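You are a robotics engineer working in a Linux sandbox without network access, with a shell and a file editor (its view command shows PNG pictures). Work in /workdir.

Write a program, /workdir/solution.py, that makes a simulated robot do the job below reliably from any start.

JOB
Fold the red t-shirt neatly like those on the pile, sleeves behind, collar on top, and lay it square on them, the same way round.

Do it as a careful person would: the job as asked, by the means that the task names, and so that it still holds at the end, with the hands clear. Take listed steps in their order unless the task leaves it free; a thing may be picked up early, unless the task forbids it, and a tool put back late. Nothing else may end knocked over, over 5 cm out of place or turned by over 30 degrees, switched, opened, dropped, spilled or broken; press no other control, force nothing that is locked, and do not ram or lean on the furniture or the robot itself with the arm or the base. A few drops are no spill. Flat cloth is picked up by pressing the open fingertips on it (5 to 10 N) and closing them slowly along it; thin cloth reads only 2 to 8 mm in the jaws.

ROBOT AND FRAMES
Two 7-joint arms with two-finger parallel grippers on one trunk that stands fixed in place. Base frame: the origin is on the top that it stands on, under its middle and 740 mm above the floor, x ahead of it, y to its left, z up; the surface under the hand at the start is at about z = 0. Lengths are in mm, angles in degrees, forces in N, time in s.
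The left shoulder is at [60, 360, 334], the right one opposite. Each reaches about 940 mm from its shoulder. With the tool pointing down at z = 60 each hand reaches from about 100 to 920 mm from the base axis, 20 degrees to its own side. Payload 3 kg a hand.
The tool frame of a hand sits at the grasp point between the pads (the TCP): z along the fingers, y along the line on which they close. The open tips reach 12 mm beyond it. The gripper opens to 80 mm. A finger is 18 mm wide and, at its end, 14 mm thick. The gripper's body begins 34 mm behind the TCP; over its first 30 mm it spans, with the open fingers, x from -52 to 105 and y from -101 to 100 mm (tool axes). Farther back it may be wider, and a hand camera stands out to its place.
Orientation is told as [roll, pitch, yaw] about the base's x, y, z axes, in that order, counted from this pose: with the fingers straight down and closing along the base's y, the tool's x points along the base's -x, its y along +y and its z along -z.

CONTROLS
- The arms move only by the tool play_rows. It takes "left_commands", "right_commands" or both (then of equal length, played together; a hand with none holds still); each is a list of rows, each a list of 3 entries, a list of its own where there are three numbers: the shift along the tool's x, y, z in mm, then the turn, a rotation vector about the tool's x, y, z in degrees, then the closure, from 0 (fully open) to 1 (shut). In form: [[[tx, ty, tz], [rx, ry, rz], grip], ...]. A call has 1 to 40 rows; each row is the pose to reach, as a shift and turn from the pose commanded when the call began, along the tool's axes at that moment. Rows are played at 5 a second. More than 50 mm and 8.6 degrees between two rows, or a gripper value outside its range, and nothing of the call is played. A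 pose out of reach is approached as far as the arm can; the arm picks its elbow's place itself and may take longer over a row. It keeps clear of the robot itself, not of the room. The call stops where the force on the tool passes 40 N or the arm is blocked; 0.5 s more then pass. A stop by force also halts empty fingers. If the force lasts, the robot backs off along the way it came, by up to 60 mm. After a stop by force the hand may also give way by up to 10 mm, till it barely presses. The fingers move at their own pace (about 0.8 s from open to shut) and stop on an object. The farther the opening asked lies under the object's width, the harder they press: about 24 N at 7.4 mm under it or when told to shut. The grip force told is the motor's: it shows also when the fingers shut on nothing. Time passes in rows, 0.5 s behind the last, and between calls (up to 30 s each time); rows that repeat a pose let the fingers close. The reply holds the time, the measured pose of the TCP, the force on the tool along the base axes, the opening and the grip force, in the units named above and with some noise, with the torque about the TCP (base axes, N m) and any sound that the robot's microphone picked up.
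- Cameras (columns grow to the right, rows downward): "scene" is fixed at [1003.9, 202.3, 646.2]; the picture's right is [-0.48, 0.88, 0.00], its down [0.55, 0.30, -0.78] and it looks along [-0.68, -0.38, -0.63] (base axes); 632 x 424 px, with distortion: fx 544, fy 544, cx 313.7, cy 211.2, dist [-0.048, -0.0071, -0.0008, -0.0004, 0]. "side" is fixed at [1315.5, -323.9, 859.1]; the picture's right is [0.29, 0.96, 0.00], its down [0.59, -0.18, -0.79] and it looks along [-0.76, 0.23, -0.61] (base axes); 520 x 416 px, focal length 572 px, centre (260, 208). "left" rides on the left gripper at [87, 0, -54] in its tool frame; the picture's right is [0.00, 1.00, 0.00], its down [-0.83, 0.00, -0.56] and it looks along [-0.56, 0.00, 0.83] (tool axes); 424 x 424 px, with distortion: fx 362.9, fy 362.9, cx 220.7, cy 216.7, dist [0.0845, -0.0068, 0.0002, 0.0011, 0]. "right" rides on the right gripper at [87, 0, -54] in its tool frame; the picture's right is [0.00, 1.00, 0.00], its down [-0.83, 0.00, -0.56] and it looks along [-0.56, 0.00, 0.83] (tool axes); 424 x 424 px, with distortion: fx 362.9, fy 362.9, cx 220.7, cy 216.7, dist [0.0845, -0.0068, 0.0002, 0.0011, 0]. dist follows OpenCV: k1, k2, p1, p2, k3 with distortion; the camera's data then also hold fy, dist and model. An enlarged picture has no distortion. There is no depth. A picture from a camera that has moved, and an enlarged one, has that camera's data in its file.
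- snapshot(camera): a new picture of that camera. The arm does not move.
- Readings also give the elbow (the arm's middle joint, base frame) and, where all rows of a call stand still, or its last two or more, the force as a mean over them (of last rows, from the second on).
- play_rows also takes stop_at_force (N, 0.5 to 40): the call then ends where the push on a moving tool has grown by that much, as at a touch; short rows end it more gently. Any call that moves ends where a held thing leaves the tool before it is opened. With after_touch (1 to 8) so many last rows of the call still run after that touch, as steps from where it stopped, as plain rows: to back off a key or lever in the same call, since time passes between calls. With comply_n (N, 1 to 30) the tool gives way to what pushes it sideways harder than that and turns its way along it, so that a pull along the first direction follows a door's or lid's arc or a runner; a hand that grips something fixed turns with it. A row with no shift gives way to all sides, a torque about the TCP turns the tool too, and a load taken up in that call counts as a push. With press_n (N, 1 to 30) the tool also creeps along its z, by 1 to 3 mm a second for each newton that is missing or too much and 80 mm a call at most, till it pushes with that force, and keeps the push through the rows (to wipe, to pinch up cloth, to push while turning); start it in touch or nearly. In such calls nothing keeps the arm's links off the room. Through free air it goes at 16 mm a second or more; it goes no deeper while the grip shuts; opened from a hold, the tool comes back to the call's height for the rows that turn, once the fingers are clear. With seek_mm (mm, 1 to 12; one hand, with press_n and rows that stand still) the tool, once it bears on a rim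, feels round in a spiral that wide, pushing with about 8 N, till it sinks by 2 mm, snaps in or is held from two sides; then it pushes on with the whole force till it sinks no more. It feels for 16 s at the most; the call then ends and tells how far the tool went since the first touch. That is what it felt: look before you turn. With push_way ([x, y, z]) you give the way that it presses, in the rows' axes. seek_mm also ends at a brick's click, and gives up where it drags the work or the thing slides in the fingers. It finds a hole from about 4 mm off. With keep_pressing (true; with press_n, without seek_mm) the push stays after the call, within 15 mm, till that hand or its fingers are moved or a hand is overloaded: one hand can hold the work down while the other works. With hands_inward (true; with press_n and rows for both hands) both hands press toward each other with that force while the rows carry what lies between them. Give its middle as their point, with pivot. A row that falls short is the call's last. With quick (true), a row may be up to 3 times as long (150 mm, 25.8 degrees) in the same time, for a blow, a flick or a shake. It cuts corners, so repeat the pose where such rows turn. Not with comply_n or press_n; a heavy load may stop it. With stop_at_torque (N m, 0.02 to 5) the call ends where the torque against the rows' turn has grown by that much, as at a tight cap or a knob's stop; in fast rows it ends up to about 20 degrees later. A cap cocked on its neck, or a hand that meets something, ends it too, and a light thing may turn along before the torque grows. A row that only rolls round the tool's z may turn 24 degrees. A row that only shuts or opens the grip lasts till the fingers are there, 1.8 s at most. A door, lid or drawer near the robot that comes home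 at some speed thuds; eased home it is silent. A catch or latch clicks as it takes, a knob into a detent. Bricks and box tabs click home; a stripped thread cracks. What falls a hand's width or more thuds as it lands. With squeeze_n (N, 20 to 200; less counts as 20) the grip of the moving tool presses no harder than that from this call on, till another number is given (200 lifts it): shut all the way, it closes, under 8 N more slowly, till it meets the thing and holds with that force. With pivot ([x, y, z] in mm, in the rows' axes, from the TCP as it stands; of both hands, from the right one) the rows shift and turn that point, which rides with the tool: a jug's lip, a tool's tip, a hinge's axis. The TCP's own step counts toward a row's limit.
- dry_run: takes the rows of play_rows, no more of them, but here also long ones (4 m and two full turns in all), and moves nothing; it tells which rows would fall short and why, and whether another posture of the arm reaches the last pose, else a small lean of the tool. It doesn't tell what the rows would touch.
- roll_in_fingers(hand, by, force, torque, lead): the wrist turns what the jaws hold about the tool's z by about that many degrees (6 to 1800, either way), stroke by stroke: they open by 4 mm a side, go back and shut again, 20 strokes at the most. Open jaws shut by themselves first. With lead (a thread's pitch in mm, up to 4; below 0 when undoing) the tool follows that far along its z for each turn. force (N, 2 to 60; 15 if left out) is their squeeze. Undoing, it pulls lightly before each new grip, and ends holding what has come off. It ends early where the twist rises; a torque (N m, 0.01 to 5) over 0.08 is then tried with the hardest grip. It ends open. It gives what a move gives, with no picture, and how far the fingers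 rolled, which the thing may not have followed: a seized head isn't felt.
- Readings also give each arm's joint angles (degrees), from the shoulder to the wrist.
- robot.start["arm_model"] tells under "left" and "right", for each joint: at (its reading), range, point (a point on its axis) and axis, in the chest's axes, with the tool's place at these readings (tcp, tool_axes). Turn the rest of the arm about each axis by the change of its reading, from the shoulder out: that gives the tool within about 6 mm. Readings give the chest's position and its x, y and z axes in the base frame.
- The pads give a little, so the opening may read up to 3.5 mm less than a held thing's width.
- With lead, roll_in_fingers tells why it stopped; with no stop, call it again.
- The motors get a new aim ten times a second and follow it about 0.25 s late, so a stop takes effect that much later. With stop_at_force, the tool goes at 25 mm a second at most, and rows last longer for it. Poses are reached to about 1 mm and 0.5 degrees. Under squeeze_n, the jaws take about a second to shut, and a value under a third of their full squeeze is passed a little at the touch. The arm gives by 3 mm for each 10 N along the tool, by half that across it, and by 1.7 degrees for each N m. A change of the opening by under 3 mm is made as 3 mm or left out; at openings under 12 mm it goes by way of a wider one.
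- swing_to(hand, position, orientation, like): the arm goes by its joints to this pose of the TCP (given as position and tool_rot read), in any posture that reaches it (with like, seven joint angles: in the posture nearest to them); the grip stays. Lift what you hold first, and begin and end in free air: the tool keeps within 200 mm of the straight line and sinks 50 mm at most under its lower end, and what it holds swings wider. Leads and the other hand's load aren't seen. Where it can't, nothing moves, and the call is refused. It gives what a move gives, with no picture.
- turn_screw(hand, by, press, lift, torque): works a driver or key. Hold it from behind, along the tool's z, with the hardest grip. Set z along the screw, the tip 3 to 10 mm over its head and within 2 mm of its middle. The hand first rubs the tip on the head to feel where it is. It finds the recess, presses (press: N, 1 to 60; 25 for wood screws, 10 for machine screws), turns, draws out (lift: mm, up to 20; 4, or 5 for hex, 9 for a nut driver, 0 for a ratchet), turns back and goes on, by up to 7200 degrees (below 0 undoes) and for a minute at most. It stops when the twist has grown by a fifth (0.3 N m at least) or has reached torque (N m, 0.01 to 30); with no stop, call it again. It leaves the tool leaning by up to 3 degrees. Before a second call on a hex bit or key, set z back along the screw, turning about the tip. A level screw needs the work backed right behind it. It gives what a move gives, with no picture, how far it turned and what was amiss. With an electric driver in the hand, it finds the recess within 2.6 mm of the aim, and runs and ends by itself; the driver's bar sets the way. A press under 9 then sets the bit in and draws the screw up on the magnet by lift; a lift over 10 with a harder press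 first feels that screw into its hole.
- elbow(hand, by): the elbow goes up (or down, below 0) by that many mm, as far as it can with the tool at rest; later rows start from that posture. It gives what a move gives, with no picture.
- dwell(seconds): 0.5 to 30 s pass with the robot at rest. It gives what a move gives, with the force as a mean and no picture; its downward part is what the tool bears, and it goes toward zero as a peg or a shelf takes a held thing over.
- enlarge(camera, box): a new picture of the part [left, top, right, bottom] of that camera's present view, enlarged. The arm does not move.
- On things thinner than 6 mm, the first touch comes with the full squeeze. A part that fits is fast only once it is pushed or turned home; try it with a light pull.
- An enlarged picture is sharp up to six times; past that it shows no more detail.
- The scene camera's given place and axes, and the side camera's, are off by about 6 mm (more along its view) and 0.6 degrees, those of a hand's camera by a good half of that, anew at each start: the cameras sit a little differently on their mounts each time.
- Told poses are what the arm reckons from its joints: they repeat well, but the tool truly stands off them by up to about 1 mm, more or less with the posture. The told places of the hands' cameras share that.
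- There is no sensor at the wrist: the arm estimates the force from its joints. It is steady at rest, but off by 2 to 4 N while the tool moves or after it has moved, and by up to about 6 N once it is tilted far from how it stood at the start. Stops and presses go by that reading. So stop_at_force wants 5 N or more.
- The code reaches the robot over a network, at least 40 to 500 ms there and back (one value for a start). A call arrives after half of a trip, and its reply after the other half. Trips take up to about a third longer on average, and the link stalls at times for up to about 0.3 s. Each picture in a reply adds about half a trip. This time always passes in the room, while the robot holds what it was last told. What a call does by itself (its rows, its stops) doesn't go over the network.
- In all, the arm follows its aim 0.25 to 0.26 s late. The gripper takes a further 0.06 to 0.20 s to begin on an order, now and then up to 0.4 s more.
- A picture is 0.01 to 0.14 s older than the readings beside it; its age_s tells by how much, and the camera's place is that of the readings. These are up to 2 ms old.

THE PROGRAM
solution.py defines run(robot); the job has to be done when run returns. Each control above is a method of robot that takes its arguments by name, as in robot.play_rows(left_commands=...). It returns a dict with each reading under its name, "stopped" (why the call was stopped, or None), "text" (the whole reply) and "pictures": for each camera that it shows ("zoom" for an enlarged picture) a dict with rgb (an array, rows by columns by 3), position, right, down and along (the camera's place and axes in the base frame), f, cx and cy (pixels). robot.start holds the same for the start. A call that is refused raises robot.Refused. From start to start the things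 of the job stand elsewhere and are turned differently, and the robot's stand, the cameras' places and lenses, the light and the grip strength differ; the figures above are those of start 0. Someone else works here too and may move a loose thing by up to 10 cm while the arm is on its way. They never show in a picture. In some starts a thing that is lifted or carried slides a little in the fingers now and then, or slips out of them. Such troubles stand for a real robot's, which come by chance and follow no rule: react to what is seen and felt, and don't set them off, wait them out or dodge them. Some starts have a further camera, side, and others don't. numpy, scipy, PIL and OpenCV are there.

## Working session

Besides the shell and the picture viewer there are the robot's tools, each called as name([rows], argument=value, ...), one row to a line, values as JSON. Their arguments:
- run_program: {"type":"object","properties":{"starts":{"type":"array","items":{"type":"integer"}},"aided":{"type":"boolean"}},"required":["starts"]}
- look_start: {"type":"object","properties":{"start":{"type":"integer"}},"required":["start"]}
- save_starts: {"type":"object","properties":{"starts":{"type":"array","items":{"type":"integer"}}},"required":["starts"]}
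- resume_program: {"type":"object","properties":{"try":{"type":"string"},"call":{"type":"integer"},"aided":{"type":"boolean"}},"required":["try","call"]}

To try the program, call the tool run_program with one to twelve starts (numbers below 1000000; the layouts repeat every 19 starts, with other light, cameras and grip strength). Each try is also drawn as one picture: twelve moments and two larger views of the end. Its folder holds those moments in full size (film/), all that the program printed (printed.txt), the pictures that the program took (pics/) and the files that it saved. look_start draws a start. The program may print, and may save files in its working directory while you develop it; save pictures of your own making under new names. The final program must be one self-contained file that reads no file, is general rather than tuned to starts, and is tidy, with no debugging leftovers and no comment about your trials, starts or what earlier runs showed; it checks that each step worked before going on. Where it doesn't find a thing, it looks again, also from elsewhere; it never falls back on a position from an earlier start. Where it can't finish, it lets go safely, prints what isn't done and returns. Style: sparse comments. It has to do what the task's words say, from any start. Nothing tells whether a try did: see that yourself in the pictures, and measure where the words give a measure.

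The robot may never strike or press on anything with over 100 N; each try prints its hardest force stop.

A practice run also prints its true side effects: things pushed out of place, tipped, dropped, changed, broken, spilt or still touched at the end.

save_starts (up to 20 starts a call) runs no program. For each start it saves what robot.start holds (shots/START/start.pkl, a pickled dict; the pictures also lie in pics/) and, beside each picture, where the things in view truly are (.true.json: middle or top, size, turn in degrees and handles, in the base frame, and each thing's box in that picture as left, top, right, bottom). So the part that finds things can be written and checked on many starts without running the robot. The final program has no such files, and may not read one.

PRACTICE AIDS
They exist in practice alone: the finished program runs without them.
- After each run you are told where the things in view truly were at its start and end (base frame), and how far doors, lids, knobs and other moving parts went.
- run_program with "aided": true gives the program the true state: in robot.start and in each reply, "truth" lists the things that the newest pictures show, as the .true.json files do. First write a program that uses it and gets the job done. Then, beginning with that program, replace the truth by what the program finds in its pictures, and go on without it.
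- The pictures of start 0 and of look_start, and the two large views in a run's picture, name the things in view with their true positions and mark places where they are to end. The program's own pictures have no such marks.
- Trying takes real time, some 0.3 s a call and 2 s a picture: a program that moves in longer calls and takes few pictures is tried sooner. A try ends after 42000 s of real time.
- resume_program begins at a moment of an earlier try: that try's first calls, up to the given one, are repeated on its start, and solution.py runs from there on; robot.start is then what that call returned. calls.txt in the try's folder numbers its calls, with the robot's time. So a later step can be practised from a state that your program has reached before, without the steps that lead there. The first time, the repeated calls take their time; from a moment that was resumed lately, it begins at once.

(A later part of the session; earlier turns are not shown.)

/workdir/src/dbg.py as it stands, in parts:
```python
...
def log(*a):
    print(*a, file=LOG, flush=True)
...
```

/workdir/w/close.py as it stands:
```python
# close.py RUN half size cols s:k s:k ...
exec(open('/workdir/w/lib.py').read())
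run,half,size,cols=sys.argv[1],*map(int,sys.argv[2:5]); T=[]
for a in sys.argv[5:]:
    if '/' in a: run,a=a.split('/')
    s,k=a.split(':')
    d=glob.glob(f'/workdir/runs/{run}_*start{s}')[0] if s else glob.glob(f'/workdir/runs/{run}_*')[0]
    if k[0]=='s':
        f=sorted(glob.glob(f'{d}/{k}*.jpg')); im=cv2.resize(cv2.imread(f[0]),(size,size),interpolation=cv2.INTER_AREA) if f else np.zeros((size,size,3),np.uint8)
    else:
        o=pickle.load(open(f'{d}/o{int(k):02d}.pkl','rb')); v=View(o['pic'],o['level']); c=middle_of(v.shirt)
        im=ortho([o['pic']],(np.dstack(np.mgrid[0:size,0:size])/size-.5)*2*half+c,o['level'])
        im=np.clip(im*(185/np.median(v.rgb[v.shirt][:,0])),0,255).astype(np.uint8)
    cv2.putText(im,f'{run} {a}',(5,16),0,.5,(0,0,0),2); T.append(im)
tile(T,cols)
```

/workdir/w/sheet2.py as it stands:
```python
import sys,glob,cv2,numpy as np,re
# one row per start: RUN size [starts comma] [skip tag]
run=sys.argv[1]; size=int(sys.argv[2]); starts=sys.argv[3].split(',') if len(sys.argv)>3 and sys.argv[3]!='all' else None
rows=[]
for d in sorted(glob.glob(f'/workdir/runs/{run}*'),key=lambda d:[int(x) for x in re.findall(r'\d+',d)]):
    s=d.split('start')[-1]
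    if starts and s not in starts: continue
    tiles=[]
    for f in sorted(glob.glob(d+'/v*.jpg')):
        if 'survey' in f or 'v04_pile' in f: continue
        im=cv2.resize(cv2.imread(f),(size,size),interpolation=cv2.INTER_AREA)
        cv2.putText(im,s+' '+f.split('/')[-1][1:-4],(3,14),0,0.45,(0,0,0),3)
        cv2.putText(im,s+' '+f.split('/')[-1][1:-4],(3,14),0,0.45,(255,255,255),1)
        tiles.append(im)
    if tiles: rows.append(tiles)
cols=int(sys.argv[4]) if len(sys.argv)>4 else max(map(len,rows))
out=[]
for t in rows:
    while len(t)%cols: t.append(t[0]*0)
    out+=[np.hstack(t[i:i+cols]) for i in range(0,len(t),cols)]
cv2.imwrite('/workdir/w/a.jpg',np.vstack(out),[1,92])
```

View /workdir/w/a.jpg

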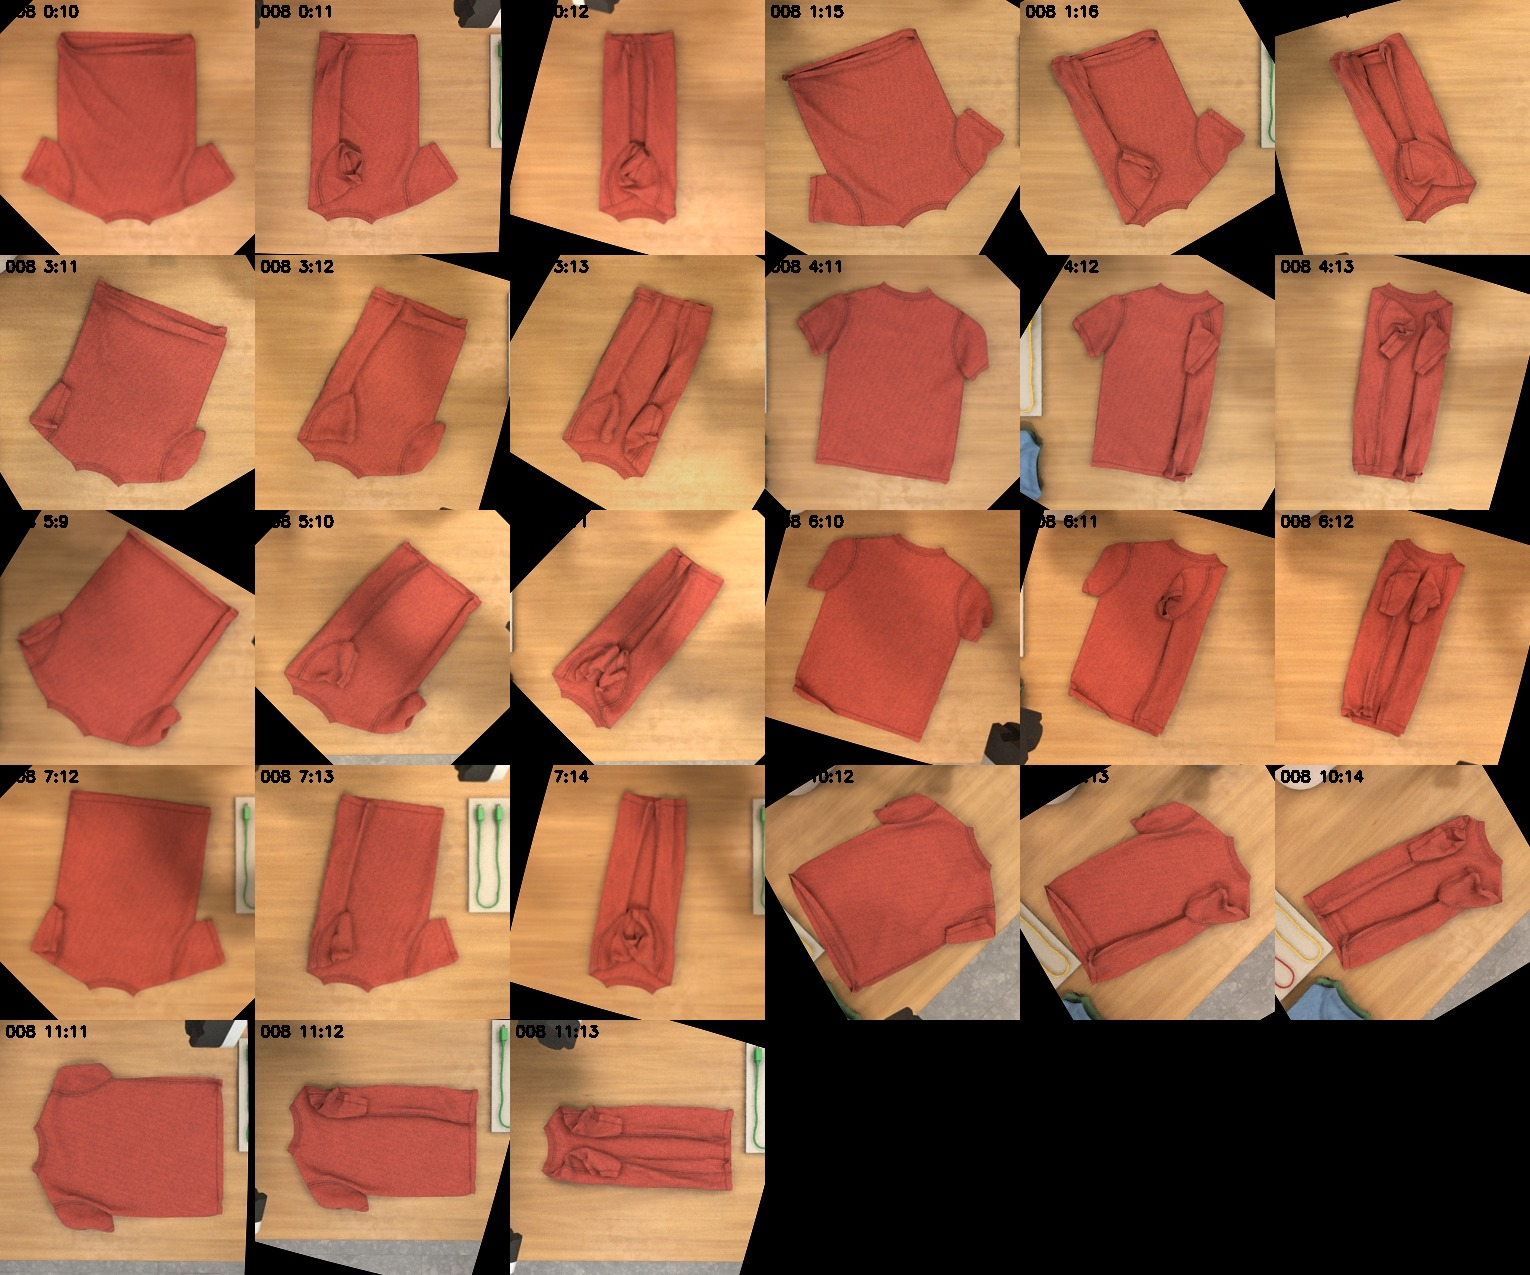

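```bash
cd /workdir
python w/sheet2.py 008 170 2,8,9,1 12; for s in 2 8 9; do echo "--- $s"; grep -v '^ #' runs/008_start$s/log.txt | grep -v survey | cut -c1-150 | head -32; done
```

```text
--- 2
== look 4 shirt call14 t28 0.22 65.0
>> carry hang 37 {'r': [[364, -54, 14, 20, 0], [250, 142, 21, 22, 0]]}
== look 5 shirt call24 t56 0.33 53.0
>> carry hang 35 {'r': [[336, -177, 14, 12, 3], [257, 182, 21, 15, 0]]}
== look 6 shirt call36 t87 0.43 43.0
>> carry hang 24 {'l': [[270, -269, 14, -200, 0], [399, -302, 21, -165, 0]]}
== look 7 shirt call46 t129 0.5 49.0
>> carry ends 14 {'r': [[399, -295, 14, -70, 0], [623, -109, 21, -38, 0]], 'l': [[240, 131, 14, -70, 13], [263, 167, 21, -38, 16]]}
== look 8 shirt call58 t167 0.65 32.0
>> carry shoulders 13 {'r': [[287, -188, 14, 102, 21], [392, -278, 21, 45, 1]], 'l': [[231, 80, 14, -78, 4], [586, -84, 21, -135, 0]]}
== look 9 shirt call70 t202 0.84 58.0
>> carry corners 11 {'r': [[164, -15, 14, 44, 0], [402, -278, 21, 45, 0]], 'l': [[351, 166, 14, -136, 0], [586, -94, 21, -135, 0]]}
== look 10 shirt call81 t237 0.86 34.0
>> carry hem 15 {'l': [[583, -93, 14, 45, 0], [550, -180, 21, 30, 0]], 'r': [[398, -276, 14, 45, 0], [311, -318, 21, 30, 22]]}
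 !! carry failed
== look 11 shirt call92 t274 0.85 29.0
>> carry shoulders 9 {'r': [[98, -38, 14, 28, 18], [409, -309, 21, 45, 0]], 'l': [[306, 134, 14, -140, -2], [601, -117, 21, -135, 0]]}
== look 12 shirt call103 t310 0.82 47.0
 !! Traceback (most recent call last):
  File "solution.py", line 1113, in run
    go(robot)
    ~~^^^^^^^
  File "solution.py", line 1126, in go
    view, fit = job.unfold()
                ~~~~~~~~~~^^
  File "solution.py", line 941, in unfold
    if self.hands.carry(tracks, gap, 220, shake_at={"hem": 0, "hang": 2}.get(name, 4)):
       ~~~~~~~~~~~~~~~~^^^^^^^^^^^^^^^^^^^^^^^^^^^^^^^^^^^^^^^^^^^^^^^^^^^^^^^^^^^^^^^
  File "solution.py", line 1078, in carry
    if f.f_code.co_name == 'unfold' and self.robot.clock > BUDGET[0]: raise SystemExit
                                                                      ^^^^^^^^^^^^^^^^
SystemExit
--- 8
== look 4 shirt call14 t28 0.22 65.0
>> carry hang 30 {'l': [[500, -164, 14, -46, 0], [709, 105, 21, -45, 0]]}
== look 5 shirt call24 t56 0.32 62.0
>> carry hang 29 {'r': [[434, -80, 14, 91, 0], [699, -36, 21, 90, 0]]}
== look 6 shirt call35 t86 0.44 48.0
>> carry ends 26 {'l': [[244, 15, 14, -187, 0], [181, -113, 21, -210, 0]], 'r': [[689, -41, 14, 173, 0], [569, -337, 21, 150, 0]]}
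 !! carry failed
== look 7 shirt call43 t110 0.44 48.0
>> carry ends 25 {'l': [[247, 3, 14, -188, 0], [189, -133, 21, -202, 0]], 'r': [[687, -55, 14, 172, 0], [599, -303, 21, 158, 0]]}
== look 8 shirt call54 t144 0.57 34.0
== look 9 shirt call57 t147 0.57 34.0
>> carry shoulders 26 {'l': [[492, -1, 14, -60, -8], [577, 100, 21, -53, -8]], 'r': [[587, -167, 14, 120, -8], [693, -51, 21, 127, -8]]}
 !! carry failed
== look 10 shirt call66 t171 0.54 33.0
>> carry shoulders 30 {'l': [[487, -14, 14, -64, -8], [566, 128, 21, -45, -8]], 'r': [[570, -186, 14, 116, -8], [700, -6, 21, 135, -8]]}
== look 11 shirt call76 t204 0.74 28.0
>> carry shoulders 27 {'r': [[354, -175, 14, 109, -8], [693, -35, 21, 128, -8]], 'l': [[293, 5, 14, -71, -8], [577, 116, 21, -52, -8]]}
 !! carry failed
== look 12 shirt call84 t226 0.74 28.0
>> carry corners 28 {'r': [[425, -242, 14, -56, 0], [692, -10, 21, -53, 0]], 'l': [[303, -59, 14, -56, 0], [558, 165, 21, -53, 0]]}
== look 13 shirt call95 t259 0.74 36.0
>> carry shoulders 27 {'r': [[397, -171, 14, 124, -8], [694, -52, 21, 128, -8]], 'l': [[289, -10, 14, -56, -8], [575, 102, 21, -52, -8]]}
== look 14 shirt call107 t293 0.68 40.0
>> carry corners 25 {'r': [[295, -86, 14, 41, 0], [197, -84, 21, 68, 9]], 'l': [[482, 74, 14, -139, 0], [291, 143, 21, -112, 10]]}
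== look 15 shirt call118 t327 0.88 29.0
 !! Traceback (most recent call last):
  File "solution.py", line 1113, in run
    go(robot)
    ~~^^^^^^^
  File "solution.py", line 1126, in go
    view, fit = job.unfold()
                ~~~~~~~~~~^^
--- 9
== look 4 shirt call14 t28 0.22 65.0
>> carry hang 28 {'r': [[500, -188, 14, 93, 0], [211, -4, 21, 90, 0]]}
== look 5 shirt call24 t56 0.43 39.0
== look 6 shirt call26 t58 0.43 39.0
>> carry hang 35 {'r': [[576, -46, 14, 56, 0], [254, -93, 21, 52, 4]]}
== look 7 shirt call36 t86 0.38 58.0
>> carry ends 27 {'l': [[252, -87, 14, -215, 0], [218, -130, 21, -218, 0]], 'r': [[605, -332, 14, 145, 0], [560, -392, 21, 142, 0]]}
== look 8 shirt call46 t121 0.52 32.0
== look 9 shirt call49 t125 0.52 32.0
>> carry shoulders 20 {'l': [[206, -139, 14, -162, 0], [286, -321, 21, -172, 0]], 'r': [[460, -57, 14, 198, 0], [551, -286, 21, 188, -4]]}
== look 10 shirt call61 t170 0.71 41.0
>> carry corners -5 {'r': [[303, -325, 14, 80, 22], [276, -188, 21, 90, 22]], 'l': [[291, 11, 14, -88, 0], [276, 148, 21, -90, 13]]}
== look 11 shirt call73 t215 0.7 37.0
>> carry corners 20 {'r': [[608, -99, 14, 194, 0], [617, -296, 21, 180, 0]], 'l': [[265, -186, 14, -166, 0], [263, -296, 21, -180, 0]]}
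== look 12 shirt call86 t262 0.76 31.0
>> carry hem 22 {'l': [[298, 32, 14, -5, 0], [340, -316, 21, -8, -4]], 'r': [[581, 8, 14, 175, 0], [621, -353, 21, 172, 0]]}
 !! carry failed
== look 13 shirt call98 t298 0.49 49.0
>> carry hang 31 {'r': [[301, -134, 14, 85, 4], [697, -152, 21, 82, 0]]}
== look 14 shirt call110 t329 0.42 42.0
 !! Traceback (most recent call last):
  File "solution.py", line 1113, in run
    go(robot)
    ~~^^^^^^^
  File "solution.py", line 1126, in go
    view, fit = job.unfold()
                ~~~~~~~~~~^^
  File "solution.py", line 941, in unfold
    if self.hands.carry(tracks, gap, 220, shake_at={"hem": 0, "hang": 2}.get(name, 4)):
       ~~~~~~~~~~~~~~~~^^^^^^^^^^^^^^^^^^^^^^^^^^^^^^^^^^^^^^^^^^^^^^^^^^^^^^^^^^^^^^^
  File "solution.py", line 1078, in carry
    if f.f_code.co_name == 'unfold' and self.robot.clock > BUDGET[0]: raise SystemExit
```

View /workdir/w/a.jpg

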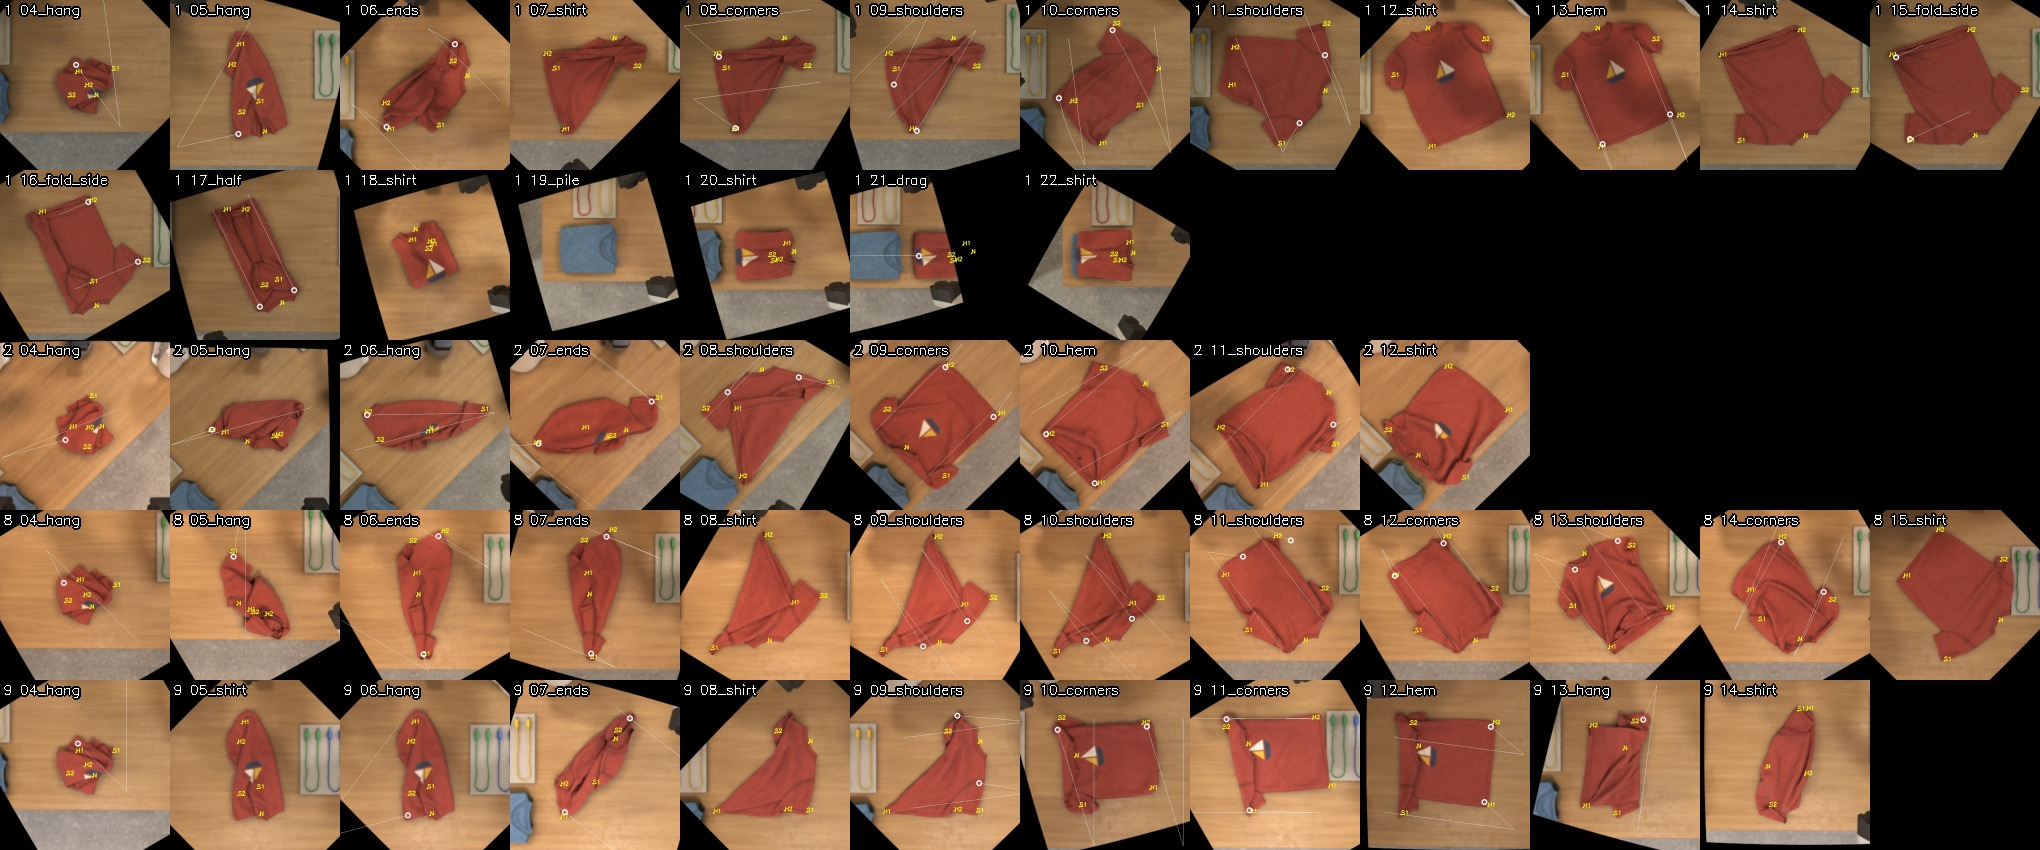

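```bash
cd /workdir; python - <<'E'
import re,glob
for s in range(12):
    L=open(f'runs/008_start{s}/log.txt').read().split('\n')
    for i,l in enumerate(L):
        if 'carry failed' in l:
            j=max(k for k in range(i) if L[k].startswith('>> carry'))
            print('---',s,L[j][:60])
            for x in L[j+1:i]:
                if ' travel ' in x or 'let_go' in x: continue
                print(re.sub(r'R\d+ t[\d.]+ ','',x)[:190])
E
```

```text
--- 1 >> carry corners 27 {'l': [[704, 1, 14, -167, 0], [533, 305,
 #48 pinch n6 l[704, 1] z22.9 w28.7 F1 r[435, -61] z23.8 w28.7 F-2 
 #49 press n5 l[705, 1] z14.9 w29.0 F3 r[436, -61] z14.8 w28.7 F8 
 #50 press n3 l[705, 1] z14.5 w29.0 F7 
 #51 pinch n6 l[700, 20] z18.0 w4.3 F0 r[431, -42] z16.0 w0.0 F-2 
--- 2 >> carry hem 15 {'l': [[583, -93, 14, 45, 0], [550, -180, 21
 #83 pinch n6 l[583, -92] z23.5 w29.2 F-0 r[398, -276] z22.6 w29.0 F1 
 #84 press n5 l[584, -93] z16.2 w29.4 F7 r[398, -276] z17.5 w29.0 F2 
 #85 press n3 r[398, -276] z15.0 w29.2 F4 
 #86 pinch n6 l[569, -79] z17.9 w3.1 F0 r[384, -263] z19.9 w3.8 F2 
 #87 tauten n3 l[569, -79] z69.5 w3.1 F-0 r[383, -263] z70.2 w3.8 F1 
 #88 tauten n1 l[574, -74] z70.2 w3.1 F-0 r[379, -267] z70.3 w3.8 F2 
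 #89 carry n34 l[516, -122] z50.0 w3.1 F-0 r[293, -286] z36.0 w3.7 F2 !!['left hand out of reach, approached as far as the arm can: row 32 (row 32: the arm would meet the other arm; short by
--- 3 >> carry half 24 {'r': [[512, 94, 14, 131, -8], [441, -53, 3
 #97 pinch n6 l[432, 199] z23.0 w31.2 F2 r[512, 94] z23.0 w27.8 F2 
 #98 press n5 l[432, 199] z18.0 w31.2 F1 r[512, 95] z19.9 w27.8 F6 
 #99 press n3 l[433, 199] z15.6 w31.0 F7 
 #100 pinch n6 l[418, 186] z19.7 w1.8 F0 r[497, 82] z24.2 w3.2 F0 
 #101 carry n9 l[380, 107] z80.5 w1.8 F0 r[463, -2] z76.0 w3.2 F-0 !!['left hand out of reach, approached as far as the arm can: row 5 (row 5: the arm would meet the other arm; short by 11.0
--- 3 >> carry half 24 {'r': [[508, 91, 14, 131, -8], [448, -46, 3
 #103 rise elbow[154, 375, 646] l[361, 66] z156.6 w29.8 F-1 ['left hand out of reach, approached as far as the arm can: row 1']
 #105 pinch n6 l[428, 196] z23.5 w40.8 F-0 r[508, 90] z23.1 w40.4 F1 
 #106 press n5 l[429, 195] z14.7 w40.8 F2 r[509, 91] z16.7 w40.4 F5 
 #107 press n3 l[429, 195] z13.4 w40.8 F4 
 #108 pinch n6 l[409, 178] z17.7 w0.0 F1 r[488, 74] z21.5 w2.2 F-1 
--- 3 >> carry flip 19 {'l': [[416, 156, 14, -43, -8], [257, -54, 
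 #118 rise elbow[14, 388, 656] l[431, 499] z260.0 w78.8 F0 ['left hand out of reach, approached as far as the arm can: row 1']
 #120 pinch n6 l[417, 157] z24.0 w37.8 F2 r[516, 62] z23.0 w37.2 F0 
 #121 press n5 l[417, 156] z21.8 w37.6 F5 r[515, 64] z13.5 w37.2 F5 
 #122 pinch n6 l[402, 140] z25.6 w1.8 F1 r[499, 46] z17.7 w0.0 F-0 
--- 4 >> carry shoulders 28 {'l': [[534, 19, 14, -95, 0], [271, 12
 #47 pinch n6 l[534, 18] z22.9 w28.9 F2 r[510, -255] z23.4 w28.9 F-1 
 #48 press n5 l[534, 18] z17.9 w28.9 F4 r[511, -255] z16.2 w29.2 F5 
 #49 pinch n6 l[514, 20] z22.8 w0.0 F-1 r[491, -253] z18.5 w3.7 F-1 
--- 4 >> carry shoulders 28 {'l': [[531, 11, 14, -95, 0], [285, 13
 #54 pinch n6 l[531, 11] z22.9 w37.4 F3 r[511, -237] z22.5 w38.4 F-1 
 #55 press n5 l[531, 11] z18.4 w37.4 F4 r[511, -236] z16.4 w38.4 F8 
 #56 pinch n6 l[507, 13] z24.5 w0.0 F1 r[487, -235] z19.2 w4.8 F-1 
--- 5 >> carry half 38 {'r': [[388, -149, 14, 79, 0], [569, -191, 
 #102 pinch n6 l[447, 190] z23.0 w28.2 F1 r[388, -149] z23.1 w31.3 F1 
 #103 press n5 l[447, 190] z18.0 w29.1 F3 r[389, -148] z16.4 w31.0 F2 
 #104 press n3 l[447, 190] z17.1 w29.1 F6 r[389, -148] z15.7 w30.1 F9 
 #105 pinch n6 l[466, 187] z21.2 w3.4 F-0 r[407, -153] z19.4 w1.9 F0 
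 #106 carry n10 l[489, 183] z64.1 w3.4 F-1 r[426, -158] z59.3 w0.0 F1 !!['stopped in row 3 (right hand): the held thing left the tool; the commanded pose is now the measured one']
--- 5 >> carry half 38 {'r': [[373, -146, 14, 79, 0], [579, -193, 
 #109 pinch n6 l[432, 193] z22.8 w39.4 F1 r[373, -147] z22.8 w38.8 F2 
 #110 press n5 l[432, 193] z18.9 w39.4 F4 r[373, -147] z18.0 w38.8 F2 
 #111 press n3 r[373, -147] z15.4 w38.8 F5 
 #112 pinch n6 l[458, 188] z23.1 w3.4 F-2 r[398, -152] z20.2 w0.0 F0 
--- 5 >> carry flip 27 {'l': [[506, 70, 14, -107, -8], [301, 106, 
 #123 pinch n6 l[506, 70] z23.0 w36.3 F-0 r[466, -61] z23.4 w35.6 F3 
 #124 press n5 l[506, 68] z17.5 w36.6 F8 r[466, -60] z19.2 w35.6 F4 
 #125 pinch n6 l[483, 76] z20.9 w4.3 F-1 r[444, -53] z24.3 w0.0 F1 
--- 7 >> carry half 18 {'l': [[251, 29, 14, -98, -8], [628, -24, 3
 #101 rise elbow[-12, -358, 653] r[364, 12] z503.7 w78.9 F1 ['right hand out of reach, approached as far as the arm can: row 1']
 #103 pinch n6 l[251, 30] z49.7 w31.3 F0 r[234, -103] z41.3 w29.9 F2 !!['left hand out of reach, approached as far as the arm can: row 3 (row 3: the arm would meet the other arm; short by 8.
--- 8 >> carry ends 26 {'l': [[244, 15, 14, -187, 0], [181, -113, 
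 #37 pinch n6 l[244, 15] z23.2 w29.0 F-1 r[689, -42] z23.6 w29.0 F0 
 #38 press n5 l[245, 14] z14.9 w29.2 F5 r[689, -41] z15.6 w29.0 F5 
 #39 pinch n6 l[242, -4] z17.3 w0.0 F-3 r[685, -61] z19.8 w4.7 F0 
--- 8 >> carry shoulders 26 {'l': [[492, -1, 14, -60, -8], [577, 1
 #58 rise elbow[-47, -408, 639] r[320, -76] z553.3 w79.9 F1 ['right hand out of reach, approached as far as the arm can: row 1']
 #60 pinch n6 l[492, -1] z23.4 w30.1 F-1 r[586, -166] z23.5 w30.1 F1 
 #61 press n5 l[493, -2] z15.6 w30.1 F7 r[586, -165] z16.9 w30.1 F3 
 #62 press n3 r[587, -165] z16.3 w30.2 F7 
 #63 pinch n6 l[476, -12] z18.0 w3.4 F-2 r[569, -174] z19.5 w0.0 F1 
--- 8 >> carry shoulders 27 {'r': [[354, -175, 14, 109, -8], [693,
 #78 pinch n6 l[294, 5] z22.7 w30.4 F-2 r[354, -174] z23.3 w31.0 F2 
 #79 press n5 l[294, 4] z13.6 w30.4 F10 r[353, -174] z17.0 w30.1 F1 
 #80 press n3 r[354, -174] z15.6 w29.9 F5 
 #81 pinch n6 l[312, 10] z15.5 w0.0 F-3 r[372, -167] z19.5 w3.6 F-1 
--- 9 >> carry hem 22 {'l': [[298, 32, 14, -5, 0], [340, -316, 21,
 #87 rise elbow[-6, -445, 642] r[430, -499] z260.3 w80.1 F-1 ['right hand out of reach, approached as far as the arm can: row 1']
 #89 pinch n6 l[298, 33] z22.6 w31.2 F1 r[580, 8] z22.9 w29.1 F-1 
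 #90 press n5 l[298, 32] z16.6 w31.2 F2 r[581, 8] z14.5 w29.1 F8 
 #91 press n3 l[298, 32] z15.2 w31.2 F5 
 #92 pinch n6 l[296, 13] z19.3 w2.4 F-2 r[579, -12] z17.2 w2.4 F-1 
 #93 carry n28 l[297, 29] z188.1 w2.4 F-1 r[580, 7] z211.1 w2.4 F-2 !!['left hand out of reach, approached as far as the arm can: row 5 (row 5: the arm would meet the other arm; short by 23.
 #94 carry n16 l[340, -316] z35.8 w2.4 F-0 r[623, -353] z35.3 w2.4 F0 
--- 11 >> carry hang 30 {'r': [[322, 2, 14, 79, 0], [674, 5, 21, 75
 #26 pinch n6 r[323, 2] z23.4 w29.2 F4 
 #27 press n5 r[322, 2] z20.6 w29.4 F5 
 #28 pinch n6 r[341, -2] z25.8 w0.0 F2 
```

```bash
cd /workdir; python - <<'E'
import glob,cv2,numpy as np,re
rows=[]
for s in (0,3,4,5,6,7,10,11):
    t=[]
    for f in sorted(glob.glob(f'/workdir/runs/008_start{s}/v*.jpg')):
        if re.search('survey|_shirt|pile',f): continue
        im=cv2.resize(cv2.imread(f),(190,190),interpolation=cv2.INTER_AREA)
        for c,w in (((0,0,0),3),((255,255,255),1)): cv2.putText(im,f"{s} "+f.split('/')[-1][1:-4],(3,14),0,0.45,c,w)
        t.append(im)
        if 'fold_side' in f: break
    while len(t)<8: t.append(t[0]*0)
    rows.append(np.hstack(t[:8]))
cv2.imwrite('/workdir/w/a.jpg',np.vstack(rows))
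E
```

```text
(no output)
```

View /workdir/w/a.jpg

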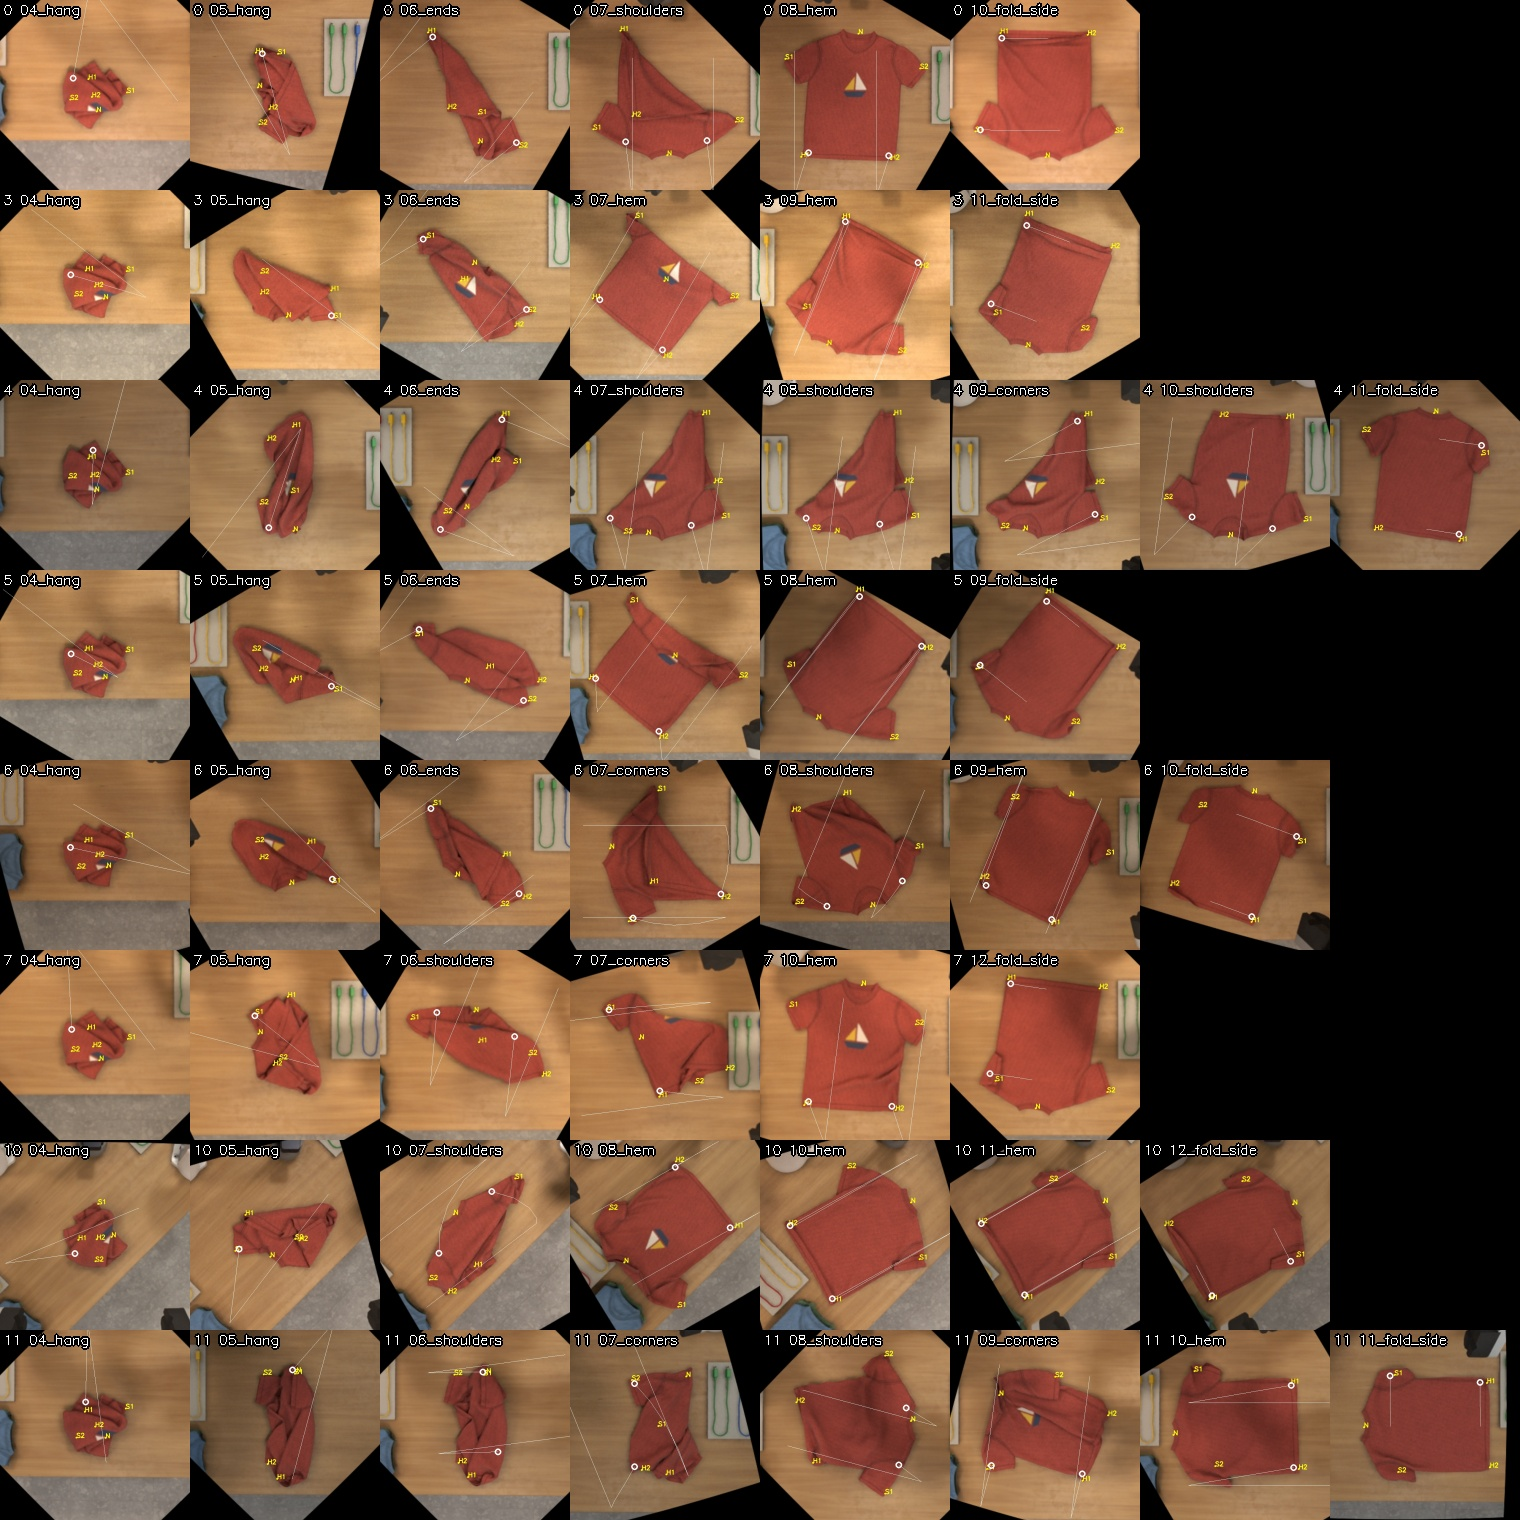

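```bash
cd /workdir; ls old/006; sed -n '/^def go/,$p' old/006/exp.py | cut -c1-260; for d in runs/006_*; do echo "$d $(ls $d | grep '^[vs][0-9]' | sed 's/.jpg//' | tail -9 | tr '\n' ' ')"; done
```

```text
dbg.py
exp.py
p1_motion.py
p2_vision.py
p3_shirt.py
p4_plan.py
p5_job.py
def go(robot):
    s = int(os.getcwd().split('start')[-1])
    START[0] = robot.start
    job = Job(robot)
    job.budget = 235
    if s % 3 == 0: job.hem_inset, job.hem_gap = 14.0, 26.0
    job.survey()
    pile = Packet(job.find('pile', 480, 34).pile)
    log('pile', ri(pile.middle), ri(pile.angle), ri(pile.size))
    if s == 11:
            job.arms.reading = job.robot.swing_to(hand='right', position=PARK['right'][:3].tolist(), orientation=[0, 0, PARK['right'][YAW]], like=PARK_JOINTS)
            job.arms.pose['right'] = job.arms.measured('right')
            log(robot.dry_run(right_commands=[[[300, 0, 150], [0, 0, 0], 0], [[0, 0, 0], [0, 0, 0], 0]])); job.robot.n += 1
    view, fit = job.unfold()
    log('flat', ri(fit.origin), ri(fit.angle), ri([sleeve_reach(view.shirt, fit, d) for d in (1, -1)]))
    W = 180
    view, fit = job.fold_sides(view, fit, W)
    job.oblique(middle_of(view.shirt), 'strip')
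    cells = fit.local(GRID[view.shirt])
    log('strip', ri(fit.origin), ri(fit.angle), [ri([cells[abs(cells[:, 1] - y) < 4, 0].min(initial=0), cells[abs(cells[:, 1] - y) < 4, 0].max(initial=0)]) for y in (25, 130, 250, 370)], ri([cells[:, 1].min(), cells[:, 1].max()]))
    variant = s % 4
    name = f'half{variant}'
    tracks = half_fold(fit, W, 402, 210) if variant < 2 else half_fold(fit, W, cells[:, 1].min() + 20, 206)
    job.carry(tracks, 32, 150) or job.carry(tracks, 40, 150)
    view = job.find('shirt', 480, 12)
    packet = Packet(view.shirt, fit.angle + 180 * (variant < 2))
    def note(tag):
        log(tag, ri(packet.middle), ri(packet.angle), ri(packet.size), round(packet.fullness, 2))
        job.oblique(packet.middle, tag)
    note('packet')
    if variant == 3:
        name = 'flip'
        points = packet.place([[68, 20], [-68, 20]])
        drop = packet.size[1] - 40
        near = Frame(packet.place([0, 2 * drop - 60]), packet.angle)
        plan = job.choose(np.array([[100, 50], [100, -drop - 20], [-100, -drop - 20], [-100, 50.]]), [functools.partial(spread_tracks, points=points, drop=drop, run=drop - 30, flip=1, last=26)],
                          lambda fr: 30 - abs(wrap(fr.angle - heading(pile.place([0, 300]) - fr.origin))) / 6)
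        variant = 3 if plan else 2
    if variant == 3:
        job.carry(plan[0], 40, 150)
        job.places['shirt'] = plan[1]
        view = job.find('shirt', 480, 12)
        packet = Packet(view.shirt, plan[0][0][-1, 3])
        note('flipped')
    name = f'move{variant}'
    tracks = drag_tracks(packet, pile, 22, 42) if variant in (0, 3) else lift_tracks(packet, pile, 22, 42, variant == 2)
    job.carry(tracks, 40, 130) or job.carry(tracks, 52, 130)
    job.places['shirt'] = pile.middle
    view = job.find('shirt', 480, 52)
    packet = Packet(view.shirt, pile.angle)
    note('placed')
    job.arms.travel({})
runs/006_start0 v04_pile v05_hang v06_hang v07_shoulders v08_corners v09_shoulders v10_hem v11_shirt v12_shirt 
runs/006_start1 v05_hang v06_hang v07_ends v08_hem v09_hem v10_shirt v11_hem v12_shoulders v13_shirt 
runs/006_start10 v04_pile v05_hang v06_hang v07_hang v08_ends v09_shoulders v10_corners v11_corners v12_shirt 
runs/006_start11 v04_pile v05_hang v06_hang v07_ends v08_corners v09_corners v10_shoulders v11_corners v12_shirt 
runs/006_start2 v03_survey v04_pile v05_hang v06_hang v07_hang v08_ends v09_shoulders v10_corners v11_shirt 
runs/006_start3 v10_shirt v11_hem v12_shirt v13_fold_sides v14_fold_sides v15_half3 v16_flip v17_move3 v18_shirt 
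runs/006_start4 v05_hang v06_hang v07_ends v08_hem v09_fold_sides v10_fold_sides v11_half0 v12_move0 v13_shirt 
runs/006_start5 v06_hang v07_shirt v08_ends v09_shoulders v10_fold_sides v11_fold_sides v12_half1 v13_move1 v14_shirt 
runs/006_start6 v06_hang v07_shoulders v08_hem v09_shirt v10_fold_sides v11_fold_sides v12_half2 v13_move2 v14_shirt 
runs/006_start7 v05_hang v06_hang v07_ends v08_shirt v09_shoulders v10_corners v11_corners v12_shoulders v13_shirt 
runs/006_start8 v07_ends v08_shirt v09_hem v10_shirt v11_fold_sides v12_fold_sides v13_half0 v14_move0 v15_shirt 
runs/006_start9 v04_pile v05_hang v06_hang v07_ends v08_corners v09_corners v10_hang v11_ends v12_shirt 
```

```bash
cd /workdir; python w/close.py 006 190 300 4 5:13 5:s13 5:14 5:s14 6:13 6:s13 6:14 6:s14; grep -n -A14 'def lift_tracks' old/006/*.py | cut -c1-220; ls runs/008_start0 runs/008_start0/film | head -60 | tr '\n' ' '; grep -n '' runs/008_start0/calls.txt | sed -n '95,122p' | cut -c1-120
```

```text
old/006/p4_plan.py:119:def lift_tracks(packet, pile, inset, landing, flip):
old/006/p4_plan.py-120-    angle = packet.angle + wrap(pile.angle + 180 * flip - packet.angle)
old/006/p4_plan.py-121-    drop = packet.size[1] - landing
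old/006/p4_plan.py-122-    start = packet.place([0, inset])
old/006/p4_plan.py-123-    return [track(waypoint(start, TOUCH, packet.angle), waypoint(packet.place([0, inset + 40]), 0.7 * drop, packet.angle),
old/006/p4_plan.py-124-                  waypoint(packet.place([0, inset + 140]), drop + 60, packet.angle),
old/006/p4_plan.py-125-                  waypoint(pile.place([0, landing + drop - 10]), drop + PILE_TOP + 45, angle),
old/006/p4_plan.py-126-                  waypoint(pile.place([0, landing + drop - 10]), drop + PILE_TOP + 16, angle),
old/006/p4_plan.py-127-                  waypoint(pile.place([0, landing + 0.4 * drop]), 0.6 * drop + PILE_TOP + 16, angle),
old/006/p4_plan.py-128-                  waypoint(pile.place([0, landing]), PILE_TOP + 24, angle))]
runs/008_start0: calls.txt film film.png full.jsonl log.txt o01.pkl o02.pkl o03.pkl o04.pkl o05.pkl o06.pkl o07.pkl o08.pkl o09.pkl o10.pkl o11.pkl o12.pkl o13.pkl o14.pkl o15.pkl o16.pkl o17.pkl o18.pkl pics printed.txt s12_strip_scene.jpg s12_strip_side.jpg s13_packet_scene.jpg s13_packet_side.jpg s17_placed_scene.jpg s17_placed_side.jpg solution.py v01_survey.jpg v02_survey.jpg v03_survey.jpg v04_hang.jpg v05_hang.jpg v06_ends.jpg v07_shoulders.jpg v08_hem.jpg v09_shirt.jpg v10_fold_side.jpg v11_fold_side.jpg v12_half.jpg v13_shirt.jpg v14_pile.jpg v15_shirt.jpg v16_drag.jpg v17_shirt.jpg v18_shirt.jpg  runs/008_start0/film: 00_0s.png 01_18s.png 02_36s.png 03_57s.png 04_77s.png 05_95s.png 06_125s.png 95:95 239.9 s play_rows
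96:96 240.0 s snapshot
97:97 240.4 s enlarge
98:98 240.5 s enlarge
99:99 243.8 s play_rows
100:100 243.9 s snapshot
101:101 247.6 s play_rows
102:102 249.4 s play_rows
103:103 251.0 s play_rows
104:104 252.2 s play_rows
105:105 253.4 s play_rows
106:106 257.5 s play_rows
107:107 258.9 s play_rows
108:108 261.9 s play_rows
109:109 261.9 s snapshot
110:110 264.4 s play_rows
111:111 264.5 s snapshot
112:112 268.6 s play_rows
113:113 270.4 s play_rows
114:114 271.9 s play_rows
115:115 274.2 s play_rows
116:116 278.6 s play_rows
117:117 281.2 s play_rows
118:118 283.6 s play_rows
119:119 283.7 s snapshot
120:120 284.1 s enlarge
121:121 284.3 s enlarge
122:122 286.3 s play_rows
```

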